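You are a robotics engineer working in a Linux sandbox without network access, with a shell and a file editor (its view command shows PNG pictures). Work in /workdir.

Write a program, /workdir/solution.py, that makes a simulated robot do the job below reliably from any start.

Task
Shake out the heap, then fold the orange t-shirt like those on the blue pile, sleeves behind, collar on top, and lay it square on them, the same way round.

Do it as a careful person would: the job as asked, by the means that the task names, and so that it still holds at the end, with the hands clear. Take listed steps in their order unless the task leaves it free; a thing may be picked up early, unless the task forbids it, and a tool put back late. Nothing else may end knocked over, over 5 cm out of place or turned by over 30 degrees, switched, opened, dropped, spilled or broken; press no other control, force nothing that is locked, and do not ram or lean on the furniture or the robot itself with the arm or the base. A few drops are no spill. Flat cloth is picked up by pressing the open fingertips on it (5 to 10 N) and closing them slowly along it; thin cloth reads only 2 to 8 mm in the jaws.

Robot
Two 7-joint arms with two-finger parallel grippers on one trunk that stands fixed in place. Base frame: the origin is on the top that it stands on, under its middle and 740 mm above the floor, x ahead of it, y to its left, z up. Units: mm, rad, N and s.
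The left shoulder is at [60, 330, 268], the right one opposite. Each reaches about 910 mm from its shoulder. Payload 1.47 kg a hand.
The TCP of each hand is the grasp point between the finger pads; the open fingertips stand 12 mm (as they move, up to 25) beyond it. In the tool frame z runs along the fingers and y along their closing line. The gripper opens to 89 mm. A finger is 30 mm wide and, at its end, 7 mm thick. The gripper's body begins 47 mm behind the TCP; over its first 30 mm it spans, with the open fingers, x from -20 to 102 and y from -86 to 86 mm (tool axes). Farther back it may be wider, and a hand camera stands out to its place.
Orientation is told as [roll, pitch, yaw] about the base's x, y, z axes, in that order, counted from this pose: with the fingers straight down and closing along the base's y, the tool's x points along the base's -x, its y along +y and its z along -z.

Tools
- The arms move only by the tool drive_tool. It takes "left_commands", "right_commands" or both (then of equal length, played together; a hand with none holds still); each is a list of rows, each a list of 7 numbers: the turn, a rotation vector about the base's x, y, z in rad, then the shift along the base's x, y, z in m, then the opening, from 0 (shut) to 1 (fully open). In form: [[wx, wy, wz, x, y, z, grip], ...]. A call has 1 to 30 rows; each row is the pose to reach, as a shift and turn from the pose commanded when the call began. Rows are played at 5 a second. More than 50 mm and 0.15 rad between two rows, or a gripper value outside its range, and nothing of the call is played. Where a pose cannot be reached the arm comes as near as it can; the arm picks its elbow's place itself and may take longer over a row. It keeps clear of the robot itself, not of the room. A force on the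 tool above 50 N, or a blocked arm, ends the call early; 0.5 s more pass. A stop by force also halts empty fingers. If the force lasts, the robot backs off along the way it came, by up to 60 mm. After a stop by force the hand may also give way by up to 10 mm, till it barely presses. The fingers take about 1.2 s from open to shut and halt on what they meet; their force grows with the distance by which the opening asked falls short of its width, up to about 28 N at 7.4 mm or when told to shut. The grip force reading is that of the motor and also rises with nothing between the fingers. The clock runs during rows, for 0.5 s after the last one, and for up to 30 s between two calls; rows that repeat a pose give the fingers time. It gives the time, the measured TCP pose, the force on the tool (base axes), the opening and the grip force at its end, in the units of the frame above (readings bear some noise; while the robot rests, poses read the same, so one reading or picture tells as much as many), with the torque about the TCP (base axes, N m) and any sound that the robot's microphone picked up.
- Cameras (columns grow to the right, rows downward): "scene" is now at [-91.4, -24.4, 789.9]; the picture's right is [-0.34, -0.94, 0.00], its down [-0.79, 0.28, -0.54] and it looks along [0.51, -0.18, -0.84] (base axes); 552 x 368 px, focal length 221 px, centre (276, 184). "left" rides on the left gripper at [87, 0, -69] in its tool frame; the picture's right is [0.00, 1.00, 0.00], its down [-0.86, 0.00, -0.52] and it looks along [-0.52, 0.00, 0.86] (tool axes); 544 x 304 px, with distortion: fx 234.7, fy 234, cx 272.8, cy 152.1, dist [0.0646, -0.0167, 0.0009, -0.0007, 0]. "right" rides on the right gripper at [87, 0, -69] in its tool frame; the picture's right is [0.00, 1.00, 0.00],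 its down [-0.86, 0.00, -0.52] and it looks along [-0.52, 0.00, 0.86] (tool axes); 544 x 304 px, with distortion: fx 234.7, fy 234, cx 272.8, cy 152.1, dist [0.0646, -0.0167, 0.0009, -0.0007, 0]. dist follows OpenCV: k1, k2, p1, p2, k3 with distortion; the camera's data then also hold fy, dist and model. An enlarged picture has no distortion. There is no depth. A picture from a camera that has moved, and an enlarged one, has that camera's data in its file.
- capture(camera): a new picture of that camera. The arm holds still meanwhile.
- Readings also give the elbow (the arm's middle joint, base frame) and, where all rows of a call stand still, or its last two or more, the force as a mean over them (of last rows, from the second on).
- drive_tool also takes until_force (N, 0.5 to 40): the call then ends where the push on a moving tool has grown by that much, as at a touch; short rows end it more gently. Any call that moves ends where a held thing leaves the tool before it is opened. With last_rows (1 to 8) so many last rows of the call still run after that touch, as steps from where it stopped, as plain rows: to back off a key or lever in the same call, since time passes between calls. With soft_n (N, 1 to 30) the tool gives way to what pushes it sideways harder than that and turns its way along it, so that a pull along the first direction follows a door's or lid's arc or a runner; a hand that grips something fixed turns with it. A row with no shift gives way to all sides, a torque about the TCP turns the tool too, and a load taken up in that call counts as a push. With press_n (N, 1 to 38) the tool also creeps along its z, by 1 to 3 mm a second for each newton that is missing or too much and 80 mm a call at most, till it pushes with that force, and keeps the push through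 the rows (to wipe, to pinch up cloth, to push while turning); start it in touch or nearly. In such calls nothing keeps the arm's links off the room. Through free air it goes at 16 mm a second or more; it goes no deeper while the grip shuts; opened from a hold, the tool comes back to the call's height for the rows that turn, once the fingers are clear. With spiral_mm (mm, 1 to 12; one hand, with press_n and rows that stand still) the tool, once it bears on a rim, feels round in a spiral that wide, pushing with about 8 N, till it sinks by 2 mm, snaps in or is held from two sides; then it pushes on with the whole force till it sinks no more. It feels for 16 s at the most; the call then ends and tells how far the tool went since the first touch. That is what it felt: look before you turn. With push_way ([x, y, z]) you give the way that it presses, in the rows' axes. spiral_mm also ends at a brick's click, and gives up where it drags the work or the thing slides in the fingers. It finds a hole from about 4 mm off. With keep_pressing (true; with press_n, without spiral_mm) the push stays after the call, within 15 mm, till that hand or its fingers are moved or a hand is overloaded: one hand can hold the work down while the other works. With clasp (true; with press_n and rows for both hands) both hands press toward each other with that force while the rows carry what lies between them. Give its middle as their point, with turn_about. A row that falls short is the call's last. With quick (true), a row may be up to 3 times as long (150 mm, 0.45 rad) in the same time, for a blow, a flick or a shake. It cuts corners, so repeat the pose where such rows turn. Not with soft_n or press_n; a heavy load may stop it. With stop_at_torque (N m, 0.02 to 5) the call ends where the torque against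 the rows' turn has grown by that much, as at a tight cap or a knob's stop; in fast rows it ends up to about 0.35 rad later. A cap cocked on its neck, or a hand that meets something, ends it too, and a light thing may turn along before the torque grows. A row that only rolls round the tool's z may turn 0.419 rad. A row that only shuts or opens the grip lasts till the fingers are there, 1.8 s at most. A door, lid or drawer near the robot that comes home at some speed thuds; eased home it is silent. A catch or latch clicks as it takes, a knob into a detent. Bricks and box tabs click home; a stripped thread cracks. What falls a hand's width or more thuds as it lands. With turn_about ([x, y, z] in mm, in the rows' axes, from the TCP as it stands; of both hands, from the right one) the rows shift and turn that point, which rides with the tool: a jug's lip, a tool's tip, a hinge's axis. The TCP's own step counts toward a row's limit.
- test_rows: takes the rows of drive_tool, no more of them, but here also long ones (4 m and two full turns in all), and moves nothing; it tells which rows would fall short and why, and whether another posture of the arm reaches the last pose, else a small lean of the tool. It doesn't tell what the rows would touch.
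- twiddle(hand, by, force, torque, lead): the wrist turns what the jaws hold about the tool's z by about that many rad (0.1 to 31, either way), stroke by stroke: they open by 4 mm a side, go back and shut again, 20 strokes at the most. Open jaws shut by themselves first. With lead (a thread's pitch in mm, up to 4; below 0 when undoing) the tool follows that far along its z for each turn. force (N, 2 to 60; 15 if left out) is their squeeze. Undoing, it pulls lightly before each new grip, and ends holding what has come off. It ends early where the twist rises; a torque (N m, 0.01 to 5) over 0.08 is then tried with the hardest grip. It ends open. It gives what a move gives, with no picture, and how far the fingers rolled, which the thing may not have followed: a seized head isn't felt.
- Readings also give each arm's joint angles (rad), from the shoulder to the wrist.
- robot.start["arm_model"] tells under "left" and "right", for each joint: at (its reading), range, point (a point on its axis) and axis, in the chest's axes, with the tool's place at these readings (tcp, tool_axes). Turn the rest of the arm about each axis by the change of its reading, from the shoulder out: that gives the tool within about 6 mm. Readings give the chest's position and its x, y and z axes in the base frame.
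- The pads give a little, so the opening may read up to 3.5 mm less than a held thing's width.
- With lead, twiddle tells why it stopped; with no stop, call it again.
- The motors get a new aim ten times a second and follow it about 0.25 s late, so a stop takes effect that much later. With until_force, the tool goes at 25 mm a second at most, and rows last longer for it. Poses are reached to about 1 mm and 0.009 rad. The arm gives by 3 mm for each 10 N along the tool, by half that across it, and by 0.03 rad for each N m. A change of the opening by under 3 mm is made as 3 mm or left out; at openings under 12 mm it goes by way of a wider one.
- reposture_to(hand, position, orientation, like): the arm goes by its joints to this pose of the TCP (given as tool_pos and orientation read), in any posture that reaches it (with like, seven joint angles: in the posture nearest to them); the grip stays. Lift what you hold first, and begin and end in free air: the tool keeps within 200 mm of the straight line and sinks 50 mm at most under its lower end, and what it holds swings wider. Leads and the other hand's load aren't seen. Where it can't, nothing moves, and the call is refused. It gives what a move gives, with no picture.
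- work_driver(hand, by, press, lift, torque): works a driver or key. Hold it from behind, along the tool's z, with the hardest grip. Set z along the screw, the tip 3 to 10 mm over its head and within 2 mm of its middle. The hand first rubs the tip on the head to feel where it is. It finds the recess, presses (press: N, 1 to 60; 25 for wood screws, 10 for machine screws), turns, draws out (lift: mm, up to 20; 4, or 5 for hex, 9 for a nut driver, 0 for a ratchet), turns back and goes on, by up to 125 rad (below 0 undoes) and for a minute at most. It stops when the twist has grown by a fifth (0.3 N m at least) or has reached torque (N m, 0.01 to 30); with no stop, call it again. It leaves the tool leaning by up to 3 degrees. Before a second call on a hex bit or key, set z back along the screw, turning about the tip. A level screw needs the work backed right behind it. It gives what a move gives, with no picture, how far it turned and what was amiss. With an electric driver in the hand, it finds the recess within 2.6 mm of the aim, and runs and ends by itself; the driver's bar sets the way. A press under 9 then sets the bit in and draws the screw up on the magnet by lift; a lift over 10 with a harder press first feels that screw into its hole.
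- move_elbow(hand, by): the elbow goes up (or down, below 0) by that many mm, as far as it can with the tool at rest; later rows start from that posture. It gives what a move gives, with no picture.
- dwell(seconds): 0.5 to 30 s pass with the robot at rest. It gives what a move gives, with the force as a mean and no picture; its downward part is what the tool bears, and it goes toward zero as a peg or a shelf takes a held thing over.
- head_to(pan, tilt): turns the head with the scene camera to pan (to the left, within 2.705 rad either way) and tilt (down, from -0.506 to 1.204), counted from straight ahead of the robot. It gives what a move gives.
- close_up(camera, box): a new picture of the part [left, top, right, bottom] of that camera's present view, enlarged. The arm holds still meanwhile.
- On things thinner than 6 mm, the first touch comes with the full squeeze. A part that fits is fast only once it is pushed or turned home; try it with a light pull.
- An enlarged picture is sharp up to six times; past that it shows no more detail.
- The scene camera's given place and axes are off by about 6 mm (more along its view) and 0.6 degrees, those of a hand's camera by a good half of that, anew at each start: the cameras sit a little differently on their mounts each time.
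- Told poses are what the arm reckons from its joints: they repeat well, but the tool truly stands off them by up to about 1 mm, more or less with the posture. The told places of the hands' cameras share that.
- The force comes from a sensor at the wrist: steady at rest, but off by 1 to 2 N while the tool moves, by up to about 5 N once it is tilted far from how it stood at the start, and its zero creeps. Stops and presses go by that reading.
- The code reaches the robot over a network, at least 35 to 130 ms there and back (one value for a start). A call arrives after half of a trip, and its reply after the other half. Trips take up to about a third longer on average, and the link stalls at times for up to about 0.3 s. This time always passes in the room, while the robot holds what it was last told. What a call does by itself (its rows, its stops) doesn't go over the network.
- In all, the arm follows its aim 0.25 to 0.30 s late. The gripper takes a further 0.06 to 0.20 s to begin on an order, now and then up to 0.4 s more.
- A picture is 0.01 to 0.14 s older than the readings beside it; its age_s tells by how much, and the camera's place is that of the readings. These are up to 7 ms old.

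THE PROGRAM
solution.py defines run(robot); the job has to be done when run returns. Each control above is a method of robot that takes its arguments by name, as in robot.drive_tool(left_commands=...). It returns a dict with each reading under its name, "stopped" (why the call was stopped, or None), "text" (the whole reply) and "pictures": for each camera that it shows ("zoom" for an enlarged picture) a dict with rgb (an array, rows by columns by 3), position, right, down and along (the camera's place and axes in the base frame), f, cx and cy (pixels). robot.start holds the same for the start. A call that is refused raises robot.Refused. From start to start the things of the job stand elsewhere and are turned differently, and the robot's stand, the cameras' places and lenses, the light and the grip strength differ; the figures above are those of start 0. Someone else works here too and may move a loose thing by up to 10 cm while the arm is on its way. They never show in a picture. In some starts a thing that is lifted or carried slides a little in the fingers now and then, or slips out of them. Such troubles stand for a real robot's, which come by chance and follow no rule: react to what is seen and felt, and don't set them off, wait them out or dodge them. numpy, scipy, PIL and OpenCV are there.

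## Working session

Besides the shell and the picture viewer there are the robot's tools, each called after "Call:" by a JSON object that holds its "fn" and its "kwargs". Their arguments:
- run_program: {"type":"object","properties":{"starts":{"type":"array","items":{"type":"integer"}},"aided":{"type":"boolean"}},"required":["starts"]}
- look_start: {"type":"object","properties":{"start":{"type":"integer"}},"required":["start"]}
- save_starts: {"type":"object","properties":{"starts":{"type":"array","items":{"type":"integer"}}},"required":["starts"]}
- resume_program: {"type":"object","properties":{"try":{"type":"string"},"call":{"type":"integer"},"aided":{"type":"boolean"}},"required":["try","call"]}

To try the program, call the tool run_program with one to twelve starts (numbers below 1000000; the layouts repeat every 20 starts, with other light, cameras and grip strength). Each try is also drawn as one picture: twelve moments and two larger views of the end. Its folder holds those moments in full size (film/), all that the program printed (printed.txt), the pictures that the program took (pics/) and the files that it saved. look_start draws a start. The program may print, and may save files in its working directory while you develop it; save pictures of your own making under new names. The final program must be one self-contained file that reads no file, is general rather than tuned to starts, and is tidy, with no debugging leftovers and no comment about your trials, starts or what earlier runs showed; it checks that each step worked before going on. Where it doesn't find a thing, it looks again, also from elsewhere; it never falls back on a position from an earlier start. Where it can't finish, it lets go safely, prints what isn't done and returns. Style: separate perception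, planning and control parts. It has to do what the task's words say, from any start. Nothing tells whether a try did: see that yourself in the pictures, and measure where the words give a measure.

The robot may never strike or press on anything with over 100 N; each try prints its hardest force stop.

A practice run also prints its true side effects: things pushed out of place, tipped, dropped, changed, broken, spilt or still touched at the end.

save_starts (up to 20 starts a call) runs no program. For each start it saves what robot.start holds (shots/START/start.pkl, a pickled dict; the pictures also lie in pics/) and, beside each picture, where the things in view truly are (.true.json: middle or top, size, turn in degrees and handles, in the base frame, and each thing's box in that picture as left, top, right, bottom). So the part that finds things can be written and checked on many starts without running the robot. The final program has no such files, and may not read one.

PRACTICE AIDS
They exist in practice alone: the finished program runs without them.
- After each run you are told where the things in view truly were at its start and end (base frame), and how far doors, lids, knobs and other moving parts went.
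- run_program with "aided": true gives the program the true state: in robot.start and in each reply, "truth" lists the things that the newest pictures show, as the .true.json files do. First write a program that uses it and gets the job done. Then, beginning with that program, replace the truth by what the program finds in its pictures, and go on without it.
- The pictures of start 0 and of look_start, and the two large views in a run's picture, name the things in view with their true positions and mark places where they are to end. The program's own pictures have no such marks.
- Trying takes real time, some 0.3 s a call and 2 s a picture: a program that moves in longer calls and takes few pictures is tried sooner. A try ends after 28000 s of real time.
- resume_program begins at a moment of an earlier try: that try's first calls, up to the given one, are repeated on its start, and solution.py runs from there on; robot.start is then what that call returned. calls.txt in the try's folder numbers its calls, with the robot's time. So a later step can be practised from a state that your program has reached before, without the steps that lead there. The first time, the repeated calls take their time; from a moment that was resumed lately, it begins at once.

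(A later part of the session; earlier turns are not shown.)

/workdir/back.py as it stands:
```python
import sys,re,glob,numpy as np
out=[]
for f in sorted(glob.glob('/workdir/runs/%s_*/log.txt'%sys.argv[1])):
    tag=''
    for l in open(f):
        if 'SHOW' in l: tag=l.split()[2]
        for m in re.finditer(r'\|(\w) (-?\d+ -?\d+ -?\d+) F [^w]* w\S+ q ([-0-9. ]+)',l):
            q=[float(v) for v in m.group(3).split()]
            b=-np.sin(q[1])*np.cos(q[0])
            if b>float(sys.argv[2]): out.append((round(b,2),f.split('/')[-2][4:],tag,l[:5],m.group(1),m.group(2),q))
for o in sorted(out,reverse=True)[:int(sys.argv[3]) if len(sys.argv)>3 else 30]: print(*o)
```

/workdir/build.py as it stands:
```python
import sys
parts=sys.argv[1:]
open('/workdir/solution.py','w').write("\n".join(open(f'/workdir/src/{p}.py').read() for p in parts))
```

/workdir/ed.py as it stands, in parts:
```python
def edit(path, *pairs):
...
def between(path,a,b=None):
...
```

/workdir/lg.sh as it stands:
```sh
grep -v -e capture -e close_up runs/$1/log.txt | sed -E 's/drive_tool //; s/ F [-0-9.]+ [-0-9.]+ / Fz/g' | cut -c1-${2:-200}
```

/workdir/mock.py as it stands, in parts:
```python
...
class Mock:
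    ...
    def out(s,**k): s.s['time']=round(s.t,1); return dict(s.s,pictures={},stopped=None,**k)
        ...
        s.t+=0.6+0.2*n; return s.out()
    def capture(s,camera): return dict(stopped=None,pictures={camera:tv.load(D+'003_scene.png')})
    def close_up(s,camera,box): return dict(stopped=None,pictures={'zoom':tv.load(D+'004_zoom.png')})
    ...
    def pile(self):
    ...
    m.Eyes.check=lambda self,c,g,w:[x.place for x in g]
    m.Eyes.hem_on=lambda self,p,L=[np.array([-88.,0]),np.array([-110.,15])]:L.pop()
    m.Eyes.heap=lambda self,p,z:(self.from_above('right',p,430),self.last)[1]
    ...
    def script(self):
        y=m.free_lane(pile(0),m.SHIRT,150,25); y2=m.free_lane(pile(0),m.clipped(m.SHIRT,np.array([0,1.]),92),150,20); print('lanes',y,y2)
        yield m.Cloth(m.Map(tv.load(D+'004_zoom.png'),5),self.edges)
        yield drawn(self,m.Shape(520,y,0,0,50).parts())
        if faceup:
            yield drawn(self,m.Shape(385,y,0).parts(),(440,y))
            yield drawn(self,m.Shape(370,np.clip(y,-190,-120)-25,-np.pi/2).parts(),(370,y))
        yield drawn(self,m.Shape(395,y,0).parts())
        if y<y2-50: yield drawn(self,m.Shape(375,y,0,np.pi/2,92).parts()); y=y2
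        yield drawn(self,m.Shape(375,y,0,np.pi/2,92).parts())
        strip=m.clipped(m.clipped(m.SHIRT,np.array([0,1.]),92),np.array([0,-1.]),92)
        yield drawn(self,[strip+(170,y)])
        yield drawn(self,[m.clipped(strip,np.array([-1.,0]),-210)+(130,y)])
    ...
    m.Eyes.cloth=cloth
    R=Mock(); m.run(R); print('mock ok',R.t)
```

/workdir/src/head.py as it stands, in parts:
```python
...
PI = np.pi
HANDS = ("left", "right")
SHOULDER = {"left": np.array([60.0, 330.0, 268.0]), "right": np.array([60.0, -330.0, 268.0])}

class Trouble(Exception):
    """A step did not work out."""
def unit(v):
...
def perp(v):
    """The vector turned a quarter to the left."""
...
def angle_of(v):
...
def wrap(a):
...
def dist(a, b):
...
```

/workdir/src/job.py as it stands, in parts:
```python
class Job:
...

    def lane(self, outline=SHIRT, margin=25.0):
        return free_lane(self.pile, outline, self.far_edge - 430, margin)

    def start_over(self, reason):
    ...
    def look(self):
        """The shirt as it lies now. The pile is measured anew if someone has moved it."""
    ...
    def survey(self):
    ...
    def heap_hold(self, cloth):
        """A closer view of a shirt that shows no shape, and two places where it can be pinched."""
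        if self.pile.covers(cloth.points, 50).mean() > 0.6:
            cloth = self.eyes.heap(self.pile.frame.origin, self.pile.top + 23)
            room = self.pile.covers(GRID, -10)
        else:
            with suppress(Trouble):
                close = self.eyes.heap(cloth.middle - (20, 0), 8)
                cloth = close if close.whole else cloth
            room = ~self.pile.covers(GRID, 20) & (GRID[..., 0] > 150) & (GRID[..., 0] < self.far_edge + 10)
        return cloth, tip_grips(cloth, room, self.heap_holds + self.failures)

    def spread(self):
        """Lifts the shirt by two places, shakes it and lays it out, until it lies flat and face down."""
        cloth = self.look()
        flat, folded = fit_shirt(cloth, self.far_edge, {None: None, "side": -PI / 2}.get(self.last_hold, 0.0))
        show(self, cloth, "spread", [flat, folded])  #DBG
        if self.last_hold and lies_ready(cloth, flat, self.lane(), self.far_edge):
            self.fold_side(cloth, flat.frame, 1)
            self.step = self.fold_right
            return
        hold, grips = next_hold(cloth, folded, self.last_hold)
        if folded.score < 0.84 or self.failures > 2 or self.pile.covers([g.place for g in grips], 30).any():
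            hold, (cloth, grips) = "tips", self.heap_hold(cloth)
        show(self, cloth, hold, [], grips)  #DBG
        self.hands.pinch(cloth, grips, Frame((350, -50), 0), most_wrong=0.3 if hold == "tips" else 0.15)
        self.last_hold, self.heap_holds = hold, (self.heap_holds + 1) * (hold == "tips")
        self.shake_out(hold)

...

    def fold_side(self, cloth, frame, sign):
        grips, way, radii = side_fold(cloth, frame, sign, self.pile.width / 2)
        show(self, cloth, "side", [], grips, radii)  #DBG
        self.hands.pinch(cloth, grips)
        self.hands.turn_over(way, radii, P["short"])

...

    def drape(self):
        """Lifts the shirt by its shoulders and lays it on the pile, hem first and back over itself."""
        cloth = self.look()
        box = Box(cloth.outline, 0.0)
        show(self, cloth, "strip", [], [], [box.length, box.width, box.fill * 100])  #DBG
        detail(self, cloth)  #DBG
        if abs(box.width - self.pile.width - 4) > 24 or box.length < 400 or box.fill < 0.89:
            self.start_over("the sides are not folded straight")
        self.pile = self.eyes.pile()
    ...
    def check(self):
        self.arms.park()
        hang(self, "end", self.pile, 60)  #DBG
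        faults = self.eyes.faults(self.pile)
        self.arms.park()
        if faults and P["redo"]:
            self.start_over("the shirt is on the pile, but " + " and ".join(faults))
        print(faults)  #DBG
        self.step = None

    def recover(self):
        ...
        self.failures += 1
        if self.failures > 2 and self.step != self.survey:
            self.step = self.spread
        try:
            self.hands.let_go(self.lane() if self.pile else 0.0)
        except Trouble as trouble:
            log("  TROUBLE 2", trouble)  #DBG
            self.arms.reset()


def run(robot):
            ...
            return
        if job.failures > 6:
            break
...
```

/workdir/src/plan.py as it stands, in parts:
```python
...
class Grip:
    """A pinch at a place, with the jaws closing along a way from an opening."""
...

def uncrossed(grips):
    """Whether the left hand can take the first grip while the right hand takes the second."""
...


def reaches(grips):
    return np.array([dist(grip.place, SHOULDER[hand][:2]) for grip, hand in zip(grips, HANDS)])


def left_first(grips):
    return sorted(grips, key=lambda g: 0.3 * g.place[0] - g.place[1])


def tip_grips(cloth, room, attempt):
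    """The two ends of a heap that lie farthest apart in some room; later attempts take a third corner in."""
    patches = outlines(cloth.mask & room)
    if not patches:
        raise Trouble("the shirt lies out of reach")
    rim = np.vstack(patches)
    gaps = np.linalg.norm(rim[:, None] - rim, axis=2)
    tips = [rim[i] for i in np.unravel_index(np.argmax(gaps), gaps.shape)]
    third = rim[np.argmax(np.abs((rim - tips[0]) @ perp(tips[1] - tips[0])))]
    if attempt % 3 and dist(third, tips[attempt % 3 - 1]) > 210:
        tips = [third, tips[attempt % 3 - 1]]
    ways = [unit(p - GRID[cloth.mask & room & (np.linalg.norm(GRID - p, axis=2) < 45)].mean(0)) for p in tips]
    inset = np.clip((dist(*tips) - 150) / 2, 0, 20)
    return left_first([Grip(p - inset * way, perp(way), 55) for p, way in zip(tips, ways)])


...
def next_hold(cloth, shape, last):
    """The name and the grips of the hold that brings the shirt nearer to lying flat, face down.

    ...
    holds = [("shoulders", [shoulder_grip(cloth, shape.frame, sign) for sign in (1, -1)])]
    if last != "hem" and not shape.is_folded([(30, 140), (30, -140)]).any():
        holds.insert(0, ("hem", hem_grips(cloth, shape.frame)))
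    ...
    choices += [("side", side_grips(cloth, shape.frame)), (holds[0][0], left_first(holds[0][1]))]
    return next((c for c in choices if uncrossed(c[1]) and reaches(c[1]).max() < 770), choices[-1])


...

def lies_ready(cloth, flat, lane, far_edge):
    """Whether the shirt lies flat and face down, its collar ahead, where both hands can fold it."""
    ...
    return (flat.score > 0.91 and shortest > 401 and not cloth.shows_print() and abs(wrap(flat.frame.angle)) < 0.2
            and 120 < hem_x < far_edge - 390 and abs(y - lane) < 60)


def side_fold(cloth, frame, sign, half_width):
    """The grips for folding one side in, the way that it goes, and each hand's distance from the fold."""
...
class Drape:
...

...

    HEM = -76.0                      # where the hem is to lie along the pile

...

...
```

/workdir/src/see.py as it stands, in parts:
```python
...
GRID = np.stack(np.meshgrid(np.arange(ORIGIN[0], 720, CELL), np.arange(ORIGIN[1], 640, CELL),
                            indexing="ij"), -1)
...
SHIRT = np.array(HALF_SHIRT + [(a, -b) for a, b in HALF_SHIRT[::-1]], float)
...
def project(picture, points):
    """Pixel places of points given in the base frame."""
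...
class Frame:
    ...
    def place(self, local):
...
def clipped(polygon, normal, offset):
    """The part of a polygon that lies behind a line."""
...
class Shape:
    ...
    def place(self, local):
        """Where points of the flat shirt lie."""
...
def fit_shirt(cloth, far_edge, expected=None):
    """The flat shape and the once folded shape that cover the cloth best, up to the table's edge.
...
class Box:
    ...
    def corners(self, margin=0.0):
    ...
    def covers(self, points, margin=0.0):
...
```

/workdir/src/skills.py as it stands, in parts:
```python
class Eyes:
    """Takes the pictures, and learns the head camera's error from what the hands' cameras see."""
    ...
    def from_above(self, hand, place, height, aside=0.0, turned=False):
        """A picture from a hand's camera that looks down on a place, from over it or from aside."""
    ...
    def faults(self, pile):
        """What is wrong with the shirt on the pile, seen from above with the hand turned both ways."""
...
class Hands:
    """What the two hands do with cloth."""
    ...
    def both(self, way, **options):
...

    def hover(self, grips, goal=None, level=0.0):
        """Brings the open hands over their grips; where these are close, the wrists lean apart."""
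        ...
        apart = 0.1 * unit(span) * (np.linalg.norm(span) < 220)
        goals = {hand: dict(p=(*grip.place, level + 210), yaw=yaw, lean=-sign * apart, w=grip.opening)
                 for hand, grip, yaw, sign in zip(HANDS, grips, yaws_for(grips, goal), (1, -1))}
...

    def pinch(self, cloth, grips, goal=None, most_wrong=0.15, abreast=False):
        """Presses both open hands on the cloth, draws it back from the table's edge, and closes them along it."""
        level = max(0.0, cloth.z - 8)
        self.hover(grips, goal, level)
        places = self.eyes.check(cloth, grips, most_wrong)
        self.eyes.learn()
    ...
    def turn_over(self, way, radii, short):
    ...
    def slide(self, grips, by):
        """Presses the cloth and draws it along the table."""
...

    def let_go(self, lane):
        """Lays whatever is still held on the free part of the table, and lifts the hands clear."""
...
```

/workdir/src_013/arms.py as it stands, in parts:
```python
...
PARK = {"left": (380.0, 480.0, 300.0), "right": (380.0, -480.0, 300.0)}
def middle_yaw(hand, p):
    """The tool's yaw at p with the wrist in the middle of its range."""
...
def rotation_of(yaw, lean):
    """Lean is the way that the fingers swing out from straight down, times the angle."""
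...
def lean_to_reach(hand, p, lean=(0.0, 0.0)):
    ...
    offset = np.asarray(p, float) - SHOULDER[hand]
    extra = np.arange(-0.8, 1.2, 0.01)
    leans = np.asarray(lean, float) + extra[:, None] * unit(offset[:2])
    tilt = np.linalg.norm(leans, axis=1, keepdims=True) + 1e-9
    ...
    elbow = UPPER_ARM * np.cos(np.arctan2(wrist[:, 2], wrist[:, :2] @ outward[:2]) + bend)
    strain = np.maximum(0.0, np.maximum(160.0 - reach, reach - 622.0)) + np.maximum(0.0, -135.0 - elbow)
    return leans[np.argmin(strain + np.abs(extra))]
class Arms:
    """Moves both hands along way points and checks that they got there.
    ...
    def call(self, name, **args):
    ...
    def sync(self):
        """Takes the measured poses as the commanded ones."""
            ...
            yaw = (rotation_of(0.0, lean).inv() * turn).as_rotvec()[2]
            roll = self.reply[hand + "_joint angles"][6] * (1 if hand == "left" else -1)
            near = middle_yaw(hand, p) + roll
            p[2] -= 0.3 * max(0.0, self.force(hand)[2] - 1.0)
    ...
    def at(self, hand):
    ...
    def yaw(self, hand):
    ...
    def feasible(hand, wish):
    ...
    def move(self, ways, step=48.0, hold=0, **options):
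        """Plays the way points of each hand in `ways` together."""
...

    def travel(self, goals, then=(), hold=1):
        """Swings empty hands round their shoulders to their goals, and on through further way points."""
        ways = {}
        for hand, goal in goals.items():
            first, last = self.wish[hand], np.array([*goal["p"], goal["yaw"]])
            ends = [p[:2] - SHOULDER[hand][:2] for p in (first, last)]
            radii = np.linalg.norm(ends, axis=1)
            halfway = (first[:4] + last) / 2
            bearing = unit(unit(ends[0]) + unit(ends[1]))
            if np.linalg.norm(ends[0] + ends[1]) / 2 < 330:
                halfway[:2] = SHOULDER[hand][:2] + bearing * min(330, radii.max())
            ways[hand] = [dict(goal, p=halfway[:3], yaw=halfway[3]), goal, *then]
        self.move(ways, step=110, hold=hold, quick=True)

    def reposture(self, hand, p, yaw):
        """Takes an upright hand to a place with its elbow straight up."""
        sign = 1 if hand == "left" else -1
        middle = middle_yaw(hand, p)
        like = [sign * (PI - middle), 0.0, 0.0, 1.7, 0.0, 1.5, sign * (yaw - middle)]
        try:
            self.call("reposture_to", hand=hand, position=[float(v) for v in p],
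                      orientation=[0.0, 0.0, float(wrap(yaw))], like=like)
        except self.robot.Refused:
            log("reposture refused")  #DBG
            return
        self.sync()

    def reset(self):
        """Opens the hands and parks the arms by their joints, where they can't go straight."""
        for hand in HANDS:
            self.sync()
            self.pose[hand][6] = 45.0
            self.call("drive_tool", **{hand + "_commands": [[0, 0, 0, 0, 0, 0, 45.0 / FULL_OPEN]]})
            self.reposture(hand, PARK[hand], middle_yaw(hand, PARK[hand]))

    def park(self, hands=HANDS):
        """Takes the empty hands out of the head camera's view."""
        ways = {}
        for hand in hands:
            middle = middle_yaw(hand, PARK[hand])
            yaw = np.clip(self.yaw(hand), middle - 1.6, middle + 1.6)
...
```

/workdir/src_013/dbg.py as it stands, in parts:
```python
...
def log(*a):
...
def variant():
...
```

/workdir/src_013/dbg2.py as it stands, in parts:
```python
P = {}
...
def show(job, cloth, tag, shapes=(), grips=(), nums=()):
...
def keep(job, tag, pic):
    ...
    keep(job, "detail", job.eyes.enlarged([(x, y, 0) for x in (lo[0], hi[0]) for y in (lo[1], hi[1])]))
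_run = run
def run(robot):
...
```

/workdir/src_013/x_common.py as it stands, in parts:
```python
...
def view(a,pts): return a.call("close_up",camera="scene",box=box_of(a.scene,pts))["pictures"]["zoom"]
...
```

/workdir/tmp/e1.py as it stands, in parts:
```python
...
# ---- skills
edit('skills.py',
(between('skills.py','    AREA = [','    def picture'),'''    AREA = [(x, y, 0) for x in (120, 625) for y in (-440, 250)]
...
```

```bash
cd /workdir && cat > tmp/e3.py <<'E'
from ed import edit, between
edit('arms.py',
('''    extra = np.arange(-0.8, 1.2, 0.01)
''','''    extra = np.arange(-0.9, 1.2 if np.hypot(*offset[:2]) > 350 else 0.005, 0.01)
'''),
('-135.0 - elbow','-105.0 - elbow'),
(between('arms.py','    def travel('),'''    def travel(self, goals, then=(), hold=1):
        """Swings empty hands round their shoulders to their goals, and on through further way points."""
        def inward(hand):
            ends = [angle_of(p[:2] - SHOULDER[hand][:2]) for p in (self.wish[hand], goals[hand]["p"])]
            return (ends[0] - ends[1]) * SIDE[hand]

        ways = {}
        for hand in sorted(goals, key=inward, reverse=True):
            goal = goals[hand]
            wish = np.array([*goal["p"], goal["yaw"], *goal["lean"], self.wish[hand][6]])
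            ways[hand] = [goal if self.reposture(hand, wish) else self.halfway(hand, wish), goal, *then]
        self.move(ways, step=110, hold=hold, quick=True)

    def halfway(self, hand, wish):
        """A way point toward a wish that keeps the hand away from its own shoulder."""
        middle = (self.wish[hand] + wish) / 2
        ends = [p[:2] - SHOULDER[hand][:2] for p in (self.wish[hand], wish)]
        if dist(middle[:2], SHOULDER[hand][:2]) < 380:
            middle[:2] = SHOULDER[hand][:2] + 380 * unit(unit(ends[0]) + unit(ends[1]))
        return dict(p=middle[:3], yaw=middle[3], lean=middle[4:6])

    def reposture(self, hand, wish):
        """Takes a hand to a wish by its joints, with the elbow straight up. False if it can't go so."""
        pose = self.feasible(hand, wish)
        middle = middle_yaw(hand, pose)
        like = [SIDE[hand] * (PI - middle), 0.0, 0.0, 1.9, 0.0, 1.2, SIDE[hand] * (pose[3] - middle)]
        try:
            reply = self.call("reposture_to", hand=hand, position=pose[:3].tolist(), like=like,
                              orientation=rotation_of(pose[3], pose[4:6]).as_euler("xyz").tolist())
        except self.robot.Refused as refusal:
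            log("  REFUSED", hand, pose.round(1), str(refusal)[:200])  #DBG
            return False
        self.wish[hand] = wish.copy()
        self.sync()
        if reply["stopped"]:
            raise Trouble(reply["stopped"])
        return True

    def parked(self, hand):
        middle = middle_yaw(hand, PARK[hand])
        return dict(p=PARK[hand], yaw=np.clip(self.yaw(hand), middle - 1.6, middle + 1.6), lean=(0, 0))

    def park(self, hands=HANDS):
        """Takes the empty hands out of the head camera's view."""
        goals = {hand: self.parked(hand) for hand in hands if dist(self.at(hand), PARK[hand]) > 10}
        if goals:
            self.travel(goals, hold=0)
'''),
('''(1 if hand == "left" else -1)
            near''','''SIDE[hand]
            near'''),
)
edit('head.py',('''SHOULDER = {''','''SIDE = {"left": 1, "right": -1}
SHOULDER = {'''))
edit('skills.py',
('level + 210','level + 165'),
('''    def let_go(self''','''    def drop(self):
        """Opens the hands where they are, and parks them."""
        self.arms.sync()
        with suppress(Trouble):
            self.both([dict(w=45, n=3)])
        with suppress(Trouble):
            self.arms.park()

    def let_go(self'''),
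)
edit('plan.py',
('[(30, 140), (30, -140)]','[(42, 140), (42, -140)]'),
('HEM = -76.0','HEM = -66.0'),
('def lies_ready','''def clearance_slide(pile, grip):
    """How far to the right the shirt has to go for the fingers at a grip to clear the pile."""
    return next((by for by in range(0, 100, 10) if not pile.covers(grip.place - (0, by), 42)), 100)


def lies_ready'''),
('''abs(y - lane) < 60)''','''-90 < y - lane < 60)'''),
)
edit('job.py',
('margin=25.0','margin=38.0'),
('''self.pile.covers(GRID, 20) &''','''self.pile.covers(GRID, 42) &'''),
(between('job.py','        if self.last_hold and lies_ready','        show(self, cloth, hold'),'''        if self.last_hold and self.failures < 2 and lies_ready(cloth, flat, self.lane(), self.far_edge):
            return self.fold_left(cloth, flat.frame)
        hold, grips = next_hold(cloth, folded, "hem" if self.failures == 2 else self.last_hold)
        if folded.score < 0.84 or self.failures > 3 or self.pile.covers([g.place for g in grips], 40).any():
            hold, (cloth, grips) = "tips", self.heap_hold(cloth)
'''),
(between('job.py','    def fold_side','    def drape'),'''    def fold_side(self, cloth, grips, way, radii):
        show(self, cloth, "side", [], grips, radii)  #DBG
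        self.hands.pinch(cloth, grips)
        self.hands.turn_over(way, radii, P["short"])

    def fold_left(self, cloth, frame):
        """Folds the left side in, or first draws the shirt away if its sleeve lies too near the pile."""
        grips, way, radii = side_fold(cloth, frame, 1, self.pile.width / 2)
        by = clearance_slide(self.pile, grips[0])
        if by:
            self.hands.slide([Grip(frame.place((a, -110)), frame.along, 30) for a in (330, 90)], (0, -by - 12))
        else:
            self.fold_side(cloth, grips, way, radii)
            self.step = self.fold_right

    def fold_right(self):
        """Folds the right side in, or first draws the shirt into the room that the left fold has freed."""
        cloth = self.look()
        _, shape = fit_shirt(cloth, self.far_edge, 0.0)
        show(self, cloth, "left folded", [shape])  #DBG
        if shape.score < 0.86 or abs(wrap(shape.frame.angle)) > 0.35:
            self.start_over("the left side is not folded straight")
        frame = shape.frame
        lane = self.lane(clipped(SHIRT, np.array([0.0, 1.0]), self.pile.width / 2), 18)
        if frame.origin[1] < lane - 30:
            grips = [Grip(frame.place((a, 68)), frame.along, 30) for a in (330, 60)]
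            self.hands.slide(grips, (0, lane - frame.origin[1]))
        else:
            self.fold_side(cloth, *side_fold(cloth, frame, -1, self.pile.width / 2))
            self.step = self.drape

'''),
('''        if self.failures > 2 and self.step != self.survey:
            self.step = self.spread
''','''        if self.failures > 2 and self.step not in (self.survey, self.spread):
            self.step, self.last_hold = self.spread, "fold"
'''),
('self.arms.reset()','self.hands.drop()'),
('job.failures > 6','job.failures > 7'),
('''        faults = self.eyes.faults(self.pile)
''','''        faults = self.eyes.faults(self.pile)
        profile(self)  #DBG
'''),
)
edit('dbg2.py',('_run = run','''def profile(job):
    o = job.pile.frame.origin
    pic = job.eyes.from_above("left", o, 190, 300, job.arms.yaw("left") > middle_yaw("left", o))
    pix = project(dict(pic, dist=None), [(*c, z) for c in job.pile.corners(25) for z in (0, 100)])
    pix = np.clip(pix, 0, (544, 304))
    keep(job, "profile", job.arms.call("close_up", camera="left", box=[int(v) for v in (*pix.min(0), *pix.max(0))])["pictures"]["zoom"])
_run = run'''))
E
python3 tmp/e3.py; cat > src/var.py <<'E'
VARIANTS = dict(bias=[0.4], inset=[10], low=[20, 20, 26, 26, 14, 14], sweep=[25], taut=[4], brush=[0, 8, 0, 8, 0, 8], short=[0.3], end=[127], shoulder=[152], redo=[0], steps=[12])
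E
python3 - <<'E'
s=open('/workdir/mock.py').read()
s=s.replace("    def capture(s,camera)","""    def reposture_to(s,hand,position,orientation,like):
        s.s[hand+'_tool_pos']=position; s.s[hand+'_orientation']=orientation; s.s[hand+'_joint angles']=like; s.t+=2.3; return s.out()
    def capture(s,camera)""")
s=s.replace("m.SHIRT,150,25)","m.SHIRT,150,38)").replace("150,20); print","150,18); print").replace("y<y2-50","y<y2-30")
s=s.replace("    R=Mock();","    m.profile=lambda j:0\n    R=Mock();")
open('/workdir/mock.py','w').write(s)
E
sh b.sh; for a in "0 375 380 124" "20 401 180 61" "40 417 223 79 f"; do python3 mock.py $a; set -- $a; grep -E "TROUBLE|Error|File" tmp/mock_start$1/log.txt | cut -c1-130; done
```

```text
lanes -20.0 -20.0
CRASH IndexError('pop from empty list')
mock ok 141.89999999999995
  File "/workdir/solution.py", line 1389, in run
  File "/workdir/solution.py", line 1321, in run
  File "/workdir/solution.py", line 1284, in drape
  File "/workdir/mock.py", line 42, in <lambda>
IndexError: pop from empty list
lanes -220.0 -80.0
CRASH IndexError('pop from empty list')
mock ok 158.29999999999995
  File "/workdir/solution.py", line 1389, in run
  File "/workdir/solution.py", line 1321, in run
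  File "/workdir/solution.py", line 1284, in drape
  File "/workdir/mock.py", line 42, in <lambda>
IndexError: pop from empty list
lanes -150.0 -20.0
CRASH IndexError('pop from empty list')
mock ok 218.10000000000005
  File "/workdir/solution.py", line 1389, in run
  File "/workdir/solution.py", line 1321, in run
  File "/workdir/solution.py", line 1284, in drape
  File "/workdir/mock.py", line 42, in <lambda>
IndexError: pop from empty list
```

```bash
cd /workdir && sed -i 's/np.array(\[-88.,0\])/np.array([m.Drape.HEM,0])/' mock.py && for a in "0 375 380 124" "40 417 223 79 f"; do python3 mock.py $a; done; cat > src/x_reach.py <<'E'
def run(robot):
    arms = Arms(robot); eyes = Eyes(arms); hands = Hands(arms, eyes)
    mode = variant() // 20 % 3
    cases = [[((163, -200), (458, -268)), ((160, -175), (470, -250)), ((160, -255), (470, -320)), ((190, -165), (490, -230))],
             [((480, 200), (160, 140)), ((480, 110), (160, 50)), ((470, 0), (160, -70)), ((470, 0), (160, -110))],
             [((180, 120), (180, -160)), ((180, -80), (180, -360)), ((180, 60), (540, 70)), ((220, -320), (520, -340)), ((570, 60), (570, -100))]][mode]
    eyes.survey(0, 0.9); eyes.pile()
    for a, b in cases:
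        arms.park()
        grips = [Grip(a, np.array([mode == 2, mode != 2], float), 40), Grip(b, np.array([mode == 2, mode != 2], float), 40)]
        log("CASE", a, b)
        try:
            hands.hover(grips)
            arms.move({h: [dict(z=50 if p[0] < 250 else 130)] for h, p in zip(HANDS, (a, b))})
            arms.move({h: [dict(z=160)] for h in HANDS})
        except (Trouble, robot.Refused) as e:
            log("  TROUBLE", e)
    arms.park()
E
python3 build.py head dbg see plan arms skills x_reach
```

```text
lanes -20.0 -20.0
[]
mock ok 158.60000000000002
lanes -150.0 -20.0
[]
mock ok 234.80000000000013
```

Call:
{"fn": "run_program", "kwargs": {"starts": [13,32,48], "aided": true}}

```text
start 13: the program ran to its end; ended at 74 s after 48 calls; force stops 0; side effects: none; picture: runs/016_start13/film.png
truly, at the start (base frame, mm): orange t-shirt middle [392.0, -119.0, 32.0], its own corners (two of the hem, then the upper outer ends) [[471.0, -115.0, 1.0], [399.0, -124.0, 1.0], [343.0, -21.0, 1.0], [447.0, -196.0, 1.0]], the middle of its top edge [308.0, -97.0, 5.0], 20% lying open; folded blue t-shirt middle [346.0, 220.0, 31.0], turned 112.0 degrees; folded blue t-shirt middle [338.0, 212.0, 10.0], turned 110.0 degrees
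truly, at the end (base frame, mm): orange t-shirt middle [392.0, -119.0, 32.0], its own corners (two of the hem, then the upper outer ends) [[471.0, -115.0, 1.0], [399.0, -124.0, 1.0], [343.0, -21.0, 1.0], [447.0, -196.0, 1.0]], the middle of its top edge [308.0, -97.0, 5.0], 20% lying open; folded blue t-shirt middle [346.0, 220.0, 31.0], turned 112.0 degrees; folded blue t-shirt middle [338.0, 212.0, 10.0], turned 110.0 degrees; yellow dish towel middle [181.0, 691.0, 29.0], its own corners [[67.0, 745.0, 6.0], [165.0, 699.0, 1.0], [259.0, 643.0, 1.0], [150.0, 630.0, 1.0]], 16% lying open

start 32: the program ran to its end; ended at 91 s after 50 calls; force stops 0; side effects: none; picture: runs/016_start32/film.png
truly, at the start (base frame, mm): orange t-shirt middle [392.0, -119.0, 32.0], its own corners (two of the hem, then the upper outer ends) [[471.0, -115.0, 1.0], [399.0, -124.0, 1.0], [343.0, -21.0, 1.0], [447.0, -196.0, 1.0]], the middle of its top edge [308.0, -97.0, 5.0], 20% lying open; folded blue t-shirt middle [401.0, 180.0, 31.0], turned 61.0 degrees; folded blue t-shirt middle [392.0, 177.0, 10.0], turned 58.0 degrees
truly, at the end (base frame, mm): orange t-shirt middle [392.0, -119.0, 32.0], its own corners (two of the hem, then the upper outer ends) [[471.0, -115.0, 1.0], [399.0, -124.0, 1.0], [343.0, -21.0, 1.0], [447.0, -196.0, 1.0]], the middle of its top edge [308.0, -97.0, 5.0], 20% lying open; yellow dish towel middle [180.0, 691.0, 29.0], its own corners [[67.0, 745.0, 6.0], [165.0, 699.0, 1.0], [259.0, 643.0, 1.0], [150.0, 630.0, 1.0]], 16% lying open; folded blue t-shirt middle [401.0, 180.0, 31.0], turned 61.0 degrees; folded blue t-shirt middle [392.0, 177.0, 10.0], turned 58.0 degrees

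start 48: the program ran to its end; ended at 103 s after 56 calls; force stops 0; side effects: none; picture: runs/016_start48/film.png
truly, at the start (base frame, mm): orange t-shirt middle [392.0, -119.0, 32.0], its own corners (two of the hem, then the upper outer ends) [[471.0, -115.0, 1.0], [399.0, -124.0, 1.0], [343.0, -21.0, 1.0], [447.0, -196.0, 1.0]], the middle of its top edge [308.0, -97.0, 5.0], 20% lying open
truly, at the end (base frame, mm): orange t-shirt middle [392.0, -119.0, 32.0], its own corners (two of the hem, then the upper outer ends) [[471.0, -115.0, 1.0], [399.0, -124.0, 1.0], [343.0, -21.0, 1.0], [447.0, -196.0, 1.0]], the middle of its top edge [308.0, -97.0, 5.0], 20% lying open; folded blue t-shirt middle [355.0, 379.0, 31.0], turned 88.0 degrees; folded blue t-shirt middle [345.0, 378.0, 10.0], turned 85.0 degrees; yellow dish towel middle [180.0, 691.0, 29.0], its own corners [[67.0, 745.0, 6.0], [165.0, 699.0, 1.0], [259.0, 643.0, 1.0], [150.0, 630.0, 1.0]], 16% lying open
```

```bash
cd /workdir; for s in 13 32 48; do echo == $s; sh lg.sh 016_start$s 260 | grep -v reposture_to | grep -v -E "\|l 3[78][0-9] 4[78][0-9] (29|30)[0-9]" | sed -E 's/ Fz[-0-9.]+ w[0-9.]+//g; s/ real=[0-9]+//' | grep -v " 1[56][0-9] q.* 1[56][0-9] q"; done; python3 back.py 016 0.45 8
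```

```text
== 13
[9] t=9.2  |l 338 201 323 q 0.4 -0.5 -0.0 2.2 0.1 1.5 -1.6 |r 380 -480 300 q -0.4 -0.4 0.0 2.2 0.0 1.3 1.6
[12] t=12.0  |l 365 284 305 q -0.1 -0.5 -0.0 2.3 0.3 1.5 -2.1 |r 380 -480 300 q -0.4 -0.4 0.0 2.2 0.0 1.3 1.6
[15] t=18.8  |l 328 178 304 q 0.7 -0.5 0.0 2.3 -0.3 1.5 2.0 |r 380 -480 300 q -0.4 -0.4 0.0 2.2 0.0 1.3 1.6
  pile [348. 220.] 114 181 221 37
CASE (163, -200) (458, -268)
  REFUSED left [ 163.  -200.   165.     3.1    0.    -0.    88.8] it found no way there; nothing moved
[20] t=27.2  |l 162 -200 129 q 0.6 0.5 0.9 1.9 -0.5 1.0 1.7 |r 458 -268 129 q 0.1 -0.1 0.0 2.4 0.0 0.8 0.2
[21] t=28.2  |l 163 -200 50 q 0.7 0.6 0.8 1.9 -0.6 0.8 1.8 |r 458 -268 130 q 0.1 -0.1 0.0 2.4 0.0 0.8 0.2
  REFUSED right [ 380.  -480.   300.     3.1    0.    -0.    40. ] it found no way there; nothing moved
CASE (160, -175) (470, -250)
[27] t=40.1  |l 160 -176 130 q 1.5 0.3 -0.1 2.0 0.1 0.9 1.3 |r 470 -250 130 q 0.2 -0.0 0.0 2.4 0.0 0.8 0.2
[28] t=41.0  |l 160 -176 51 q 1.5 0.4 -0.2 2.0 0.1 0.7 1.3 |r 470 -250 131 q 0.2 -0.0 0.0 2.4 0.0 0.8 0.2
CASE (160, -255) (470, -320)
  REFUSED left [ 160.  -255.   165.     3.1    0.    -0.    40. ] it found no way there; nothing moved
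  TROUBLE a hand fell short by 42 mm
  REFUSED right [ 380.  -480.   300.     3.1    0.    -0.    40. ] it found no way there; nothing moved
CASE (190, -165) (490, -230)
[39] t=65.2  |l 190 -164 130 q 1.5 0.3 -0.1 2.0 0.1 0.9 1.3 |r 491 -230 130 q 0.2 0.0 0.0 2.3 -0.0 0.8 0.2
[40] t=66.2  |l 190 -165 50 q 1.4 0.4 -0.1 2.1 0.1 0.7 1.3 |r 491 -230 130 q 0.2 0.0 0.0 2.3 -0.0 0.8 0.2
== 32
[9] t=9.6  |l 376 158 323 q 0.4 -0.4 -0.0 2.2 0.1 1.4 -1.6 |r 380 -480 300 q -0.4 -0.4 0.0 2.2 0.0 1.3 1.6
[12] t=12.4  |l 411 236 304 q 0.2 -0.3 -0.1 2.2 0.3 1.4 -2.0 |r 380 -480 300 q -0.4 -0.4 0.0 2.2 0.0 1.3 1.6
[15] t=19.2  |l 366 133 303 q 0.6 -0.3 0.2 2.2 -0.3 1.4 2.0 |r 380 -480 300 q -0.4 -0.4 0.0 2.2 0.0 1.3 1.6
  pile [402. 180.] 62 182 221 39
CASE (480, 200) (160, 140)
[21] t=30.6  |l 479 199 130 q 0.3 0.0 0.0 2.3 0.0 0.8 0.3 |r 160 140 130 q 1.4 0.2 -0.0 2.1 0.0 0.8 1.4
[22] t=31.6  |l 479 199 130 q 0.3 0.0 0.0 2.3 0.0 0.8 0.3 |r 160 141 51 q 1.4 0.3 -0.1 2.2 0.0 0.6 1.3
CASE (480, 110) (160, 50)
[29] t=48.2  |l 481 110 130 q 0.3 0.1 0.2 2.2 -0.0 0.8 0.5 |r 160 50 130 q 1.3 -0.1 0.1 2.5 0.0 0.8 1.3
[30] t=49.2  |l 481 110 130 q 0.3 0.1 0.2 2.2 -0.0 0.8 0.5 |r 160 49 50 q 1.2 0.1 0.1 2.5 -0.0 0.5 1.3
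CASE (470, 0) (160, -70)
[37] t=64.0  |l 470 1 130 q 0.7 0.3 0.0 2.0 0.0 0.9 0.7 |r 160 -69 130 q 0.5 -0.7 0.7 2.8 0.5 1.0 0.8
[38] t=65.0  |l 470 0 131 q 0.7 0.3 0.0 2.0 0.0 0.9 0.7 |r 160 -70 50 q 0.4 -0.4 0.9 2.9 0.6 0.6 0.8
CASE (470, 0) (160, -110)
[45] t=81.6  |l 469 -1 129 q 0.7 0.3 -0.0 2.0 0.0 0.9 0.7 |r 162 -107 131 q 0.5 -0.6 0.6 2.8 0.4 1.1 0.8
[46] t=82.7  |l 469 -1 129 q 0.7 0.3 -0.0 2.0 0.0 0.9 0.7 |r 160 -110 50 q 0.6 -0.5 0.7 3.0 0.6 0.6 0.8
== 48
[9] t=8.8  |l 374 339 322 q -0.1 -0.5 -0.0 2.2 0.1 1.5 -1.6 |r 380 -480 300 q -0.4 -0.4 0.0 2.2 0.0 1.3 1.6
[12] t=11.6  |l 362 425 305 q -0.6 -0.5 0.0 2.3 0.3 1.5 -2.1 |r 380 -480 300 q -0.4 -0.4 0.0 2.2 0.0 1.3 1.6
[15] t=18.5  |l 376 314 304 q 0.3 -0.5 0.0 2.3 -0.3 1.5 2.0 |r 380 -480 300 q -0.4 -0.4 0.0 2.2 0.0 1.3 1.6
  pile [356. 377.] 88 182 221 38
CASE (180, 120) (180, -160)
[21] t=29.2  |l 182 117 130 q 1.4 -0.5 -0.4 2.8 -0.2 1.1 -0.3 |r 184 -154 129 q 0.9 -0.5 0.0 2.8 0.0 1.2 -0.6
[22] t=30.3  |l 180 120 50 q 1.3 -0.4 -0.4 3.0 -0.3 0.5 -0.3 |r 181 -158 51 q 0.9 -0.5 0.0 3.1 0.0 0.7 -0.6
CASE (180, -80) (180, -360)
[29] t=47.5  |l 179 -81 130 q 1.2 0.0 0.1 2.3 -0.0 0.8 -0.3 |r 194 -363 126 q -0.4 -0.5 0.1 2.8 0.0 1.4 1.3
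[30] t=48.5  |l 179 -81 50 q 1.2 0.2 0.1 2.4 -0.0 0.6 -0.2 |r 189 -362 48 q -0.4 -0.4 0.2 3.0 0.1 1.0 1.3
CASE (180, 60) (540, 70)
[37] t=62.8  |l 180 60 129 q 1.9 -0.6 -0.8 2.8 -0.5 0.9 -0.0 |r 540 69 131 q 0.7 0.6 0.0 1.5 -0.0 1.0 -0.9
[38] t=63.8  |l 179 60 49 q 2.0 -0.3 -1.0 2.8 -0.5 0.5 -0.1 |r 540 69 130 q 0.7 0.6 0.0 1.5 -0.0 1.0 -0.9
CASE (220, -320) (520, -340)
  TROUBLE stopped in row 4 (left hand): the arm was blocked (arm near the other arm); the commanded pose is now the measured one
CASE (570, 60) (570, -100)
[51] t=94.7  |l 570 60 129 q 0.4 0.4 0.0 1.8 0.1 0.9 -1.2 |r 571 -103 131 q 0.4 0.4 0.0 1.9 0.1 0.9 1.9
[52] t=95.5  |l 570 60 129 q 0.4 0.4 0.0 1.8 0.1 0.9 -1.2 |r 571 -103 131 q 0.4 0.4 0.0 1.9 0.1 0.9 1.9
0.57 start32  [40]  r 160 -68 160 [0.5, -0.7, 0.7, 2.7, 0.5, 1.1, 0.8]
0.57 start32  [39]  r 160 -68 160 [0.5, -0.7, 0.7, 2.7, 0.5, 1.1, 0.8]
0.57 start32  [37]  r 160 -69 130 [0.5, -0.7, 0.7, 2.8, 0.5, 1.0, 0.8]
0.57 start32  [36]  r 161 -69 164 [0.5, -0.7, 0.7, 2.7, 0.5, 1.1, 0.8]
0.57 start32  [35]  r 160 -68 165 [0.5, -0.7, 0.7, 2.7, 0.5, 1.1, 0.8]
0.5 start32  [48]  r 162 -105 159 [0.5, -0.6, 0.6, 2.7, 0.3, 1.2, 0.8]
0.5 start32  [47]  r 162 -104 160 [0.5, -0.6, 0.6, 2.7, 0.3, 1.2, 0.8]
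0.5 start32  [45]  r 162 -107 131 [0.5, -0.6, 0.6, 2.8, 0.4, 1.1, 0.8]
```

```bash
cd /workdir && sh lg.sh 016_start13 260 | awk '/CASE \(160, -255/,/CASE \(190/' | sed -E 's/ Fz[-0-9.]+ w[0-9.]+//g; s/ real=[0-9]+//'; grep -A5 "CASE (220" runs/016_start48/log.txt | cut -c1-330
```

```text
CASE (160, -255) (470, -320)
  REFUSED left [ 160.  -255.   165.     3.1    0.    -0.    40. ] it found no way there; nothing moved
[33] reposture_to t=49.2  |l 380 480 301 q -0.4 -0.4 -0.0 2.2 -0.0 1.3 -0.4 |r 470 -320 165 q 0.0 -0.1 0.0 2.4 -0.0 0.9 0.0
[34] t=52.4  |l 172 -238 167 q 0.6 0.6 0.9 1.6 -0.5 1.2 1.7 |r 470 -320 165 q 0.0 -0.1 0.0 2.4 0.0 0.9 0.0
  TROUBLE a hand fell short by 42 mm
  REFUSED right [ 380.  -480.   300.     3.1    0.    -0.    40. ] it found no way there; nothing moved
[35] reposture_to t=56.4  |l 380 480 300 q -0.4 -0.4 -0.0 2.2 -0.0 1.3 -0.4 |r 470 -320 165 q 0.0 -0.1 0.0 2.4 0.0 0.9 0.0
[36] t=57.8  |l 380 479 300 q -0.4 -0.4 -0.0 2.2 -0.0 1.3 -0.4 |r 379 -480 300 q -0.2 -0.4 -0.2 2.3 -0.1 1.3 -0.3
CASE (190, -165) (490, -230)
CASE (220, -320) (520, -340)
[43] reposture_to t=76.5 real=6  |l 221 -320 166 F 0.2 -0.1 -0.5 w40.6 q 1.3 0.8 0.0 1.1 -0.0 1.3 -0.2 |r 379 -480 300 F 0.1 -0.1 0.0 w40.6 q -0.4 -0.4 -0.0 2.2 -0.0 1.3 -1.6
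[44] reposture_to t=80.8 real=7  |l 221 -320 166 F 0.2 -0.1 -0.3 w40.6 q 1.3 0.8 0.0 1.1 -0.0 1.3 -0.2 |r 520 -340 165 F 0.0 -0.1 -0.1 w40.6 q -0.1 0.0 0.1 2.2 -0.0 0.9 1.6
[45] drive_tool t=82.1 real=2 stopped in row 4 (left hand): the arm was blocked (arm near the other arm); the commanded pose is now the meas |l 221 -320 150 F 0.1 0.5 -4.0 w40.6 q 1.3 0.8 0.0 1.1 -0.0 1.2 -0.2 |r 520 -340 152 F -0.1 -0.1 -1.5 w40.6 q -0.1 0.1 0.1 2.2 -0.0 0.9 1.6
  TROUBLE stopped in row 4 (left hand): the arm was blocked (arm near the other arm); the commanded pose is now the measured one
[46] reposture_to t=83.6 real=3  |l 221 -322 154 F 0.1 0.0 -0.1 w40.6 q 1.3 0.8 0.0 1.1 -0.0 1.2 -0.2 |r 379 -480 300 F 0.1 -0.1 -0.4 w40.6 q -0.4 -0.4 -0.0 2.2 -0.0 1.3 1.1
```

```bash
cd /workdir && cat > tmp/e4.py <<'E'
from ed import edit, between
edit('plan.py',
(between('plan.py','def uncrossed','def tip_grips'),'''def reaches(grips):
    return np.array([dist(grip.place, SHOULDER[hand][:2]) for grip, hand in zip(grips, HANDS)])


def arm_gap(grips):
    """How near the arms come, seen from above, when the left hand takes the first grip and the right the second."""
    left, right = (np.linspace(SHOULDER[hand][:2], grip.place, 60) for grip, hand in zip(grips, HANDS))
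    return np.linalg.norm(left[:, None] - right, axis=2).min()


def within_reach(grips):
    uncrossed = unit(grips[0].place - grips[1].place)[1] > -0.25
    return uncrossed and arm_gap(grips) > 100 and reaches(grips).max() < 770


def left_first(grips):
    return max(grips, grips[::-1], key=arm_gap)


'''),
('if uncrossed(c[1]) and reaches(c[1]).max() < 770','if within_reach(c[1])'),
('''    if attempt % 3 and dist(third, tips[attempt % 3 - 1]) > 210:
        tips = [third, tips[attempt % 3 - 1]]
    ways = [unit(p - GRID[cloth.mask & room & (np.linalg.norm(GRID - p, axis=2) < 45)].mean(0)) for p in tips]
    inset = np.clip((dist(*tips) - 150) / 2, 0, 20)
    return left_first([Grip(p - inset * way, perp(way), 55) for p, way in zip(tips, ways)])
''','''    choices = []
    for pair in (tips, [third, tips[0]], [third, tips[1]]):
        ways = [unit(p - GRID[cloth.mask & room & (np.linalg.norm(GRID - p, axis=2) < 45)].mean(0)) for p in pair]
        inset = np.clip((dist(*pair) - 150) / 2, 0, 20)
        grips = left_first([Grip(p - inset * way, perp(way), 55) for p, way in zip(pair, ways)])
        if within_reach(grips) and dist(*pair) > (210 if choices else 140):
            choices.append(grips)
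    if not choices:
        raise Trouble("there is no room for two hands on the shirt")
    return choices[attempt % len(choices)]
'''),
)
edit('skills.py',
('''    def hover(self, grips, goal=None, level=0.0):''','''    def hover(self, grips, goal=None, level=0.0, detour=0.0):'''),
('level + 165','level + self.HOVER + detour'),
('goal=None, most_wrong=0.15, abreast=False','goal=None, heap=False, abreast=False'),
('''        self.hover(grips, goal, level)
        places = self.eyes.check(cloth, grips, most_wrong)''','''        self.hover(grips, goal, level, 60 if heap else 0)
        places = self.eyes.check(cloth, grips, 0.3 if heap else 0.15)'''),
)
edit('job.py',('most_wrong=0.3 if hold == "tips" else 0.15','heap=hold == "tips"'))
E
python3 tmp/e4.py; sh b.sh; for a in "0 375 380 124" "20 401 180 61" "40 417 223 79 f"; do python3 mock.py $a; set -- $a; grep -E "TROUBLE|Error|File" tmp/mock_start$1/log.txt | cut -c1-130; done
```

```text
lanes -20.0 -20.0
[]
mock ok 158.60000000000002
lanes -220.0 -80.0
[]
mock ok 175.00000000000003
lanes -150.0 -20.0
[]
mock ok 234.80000000000013
```

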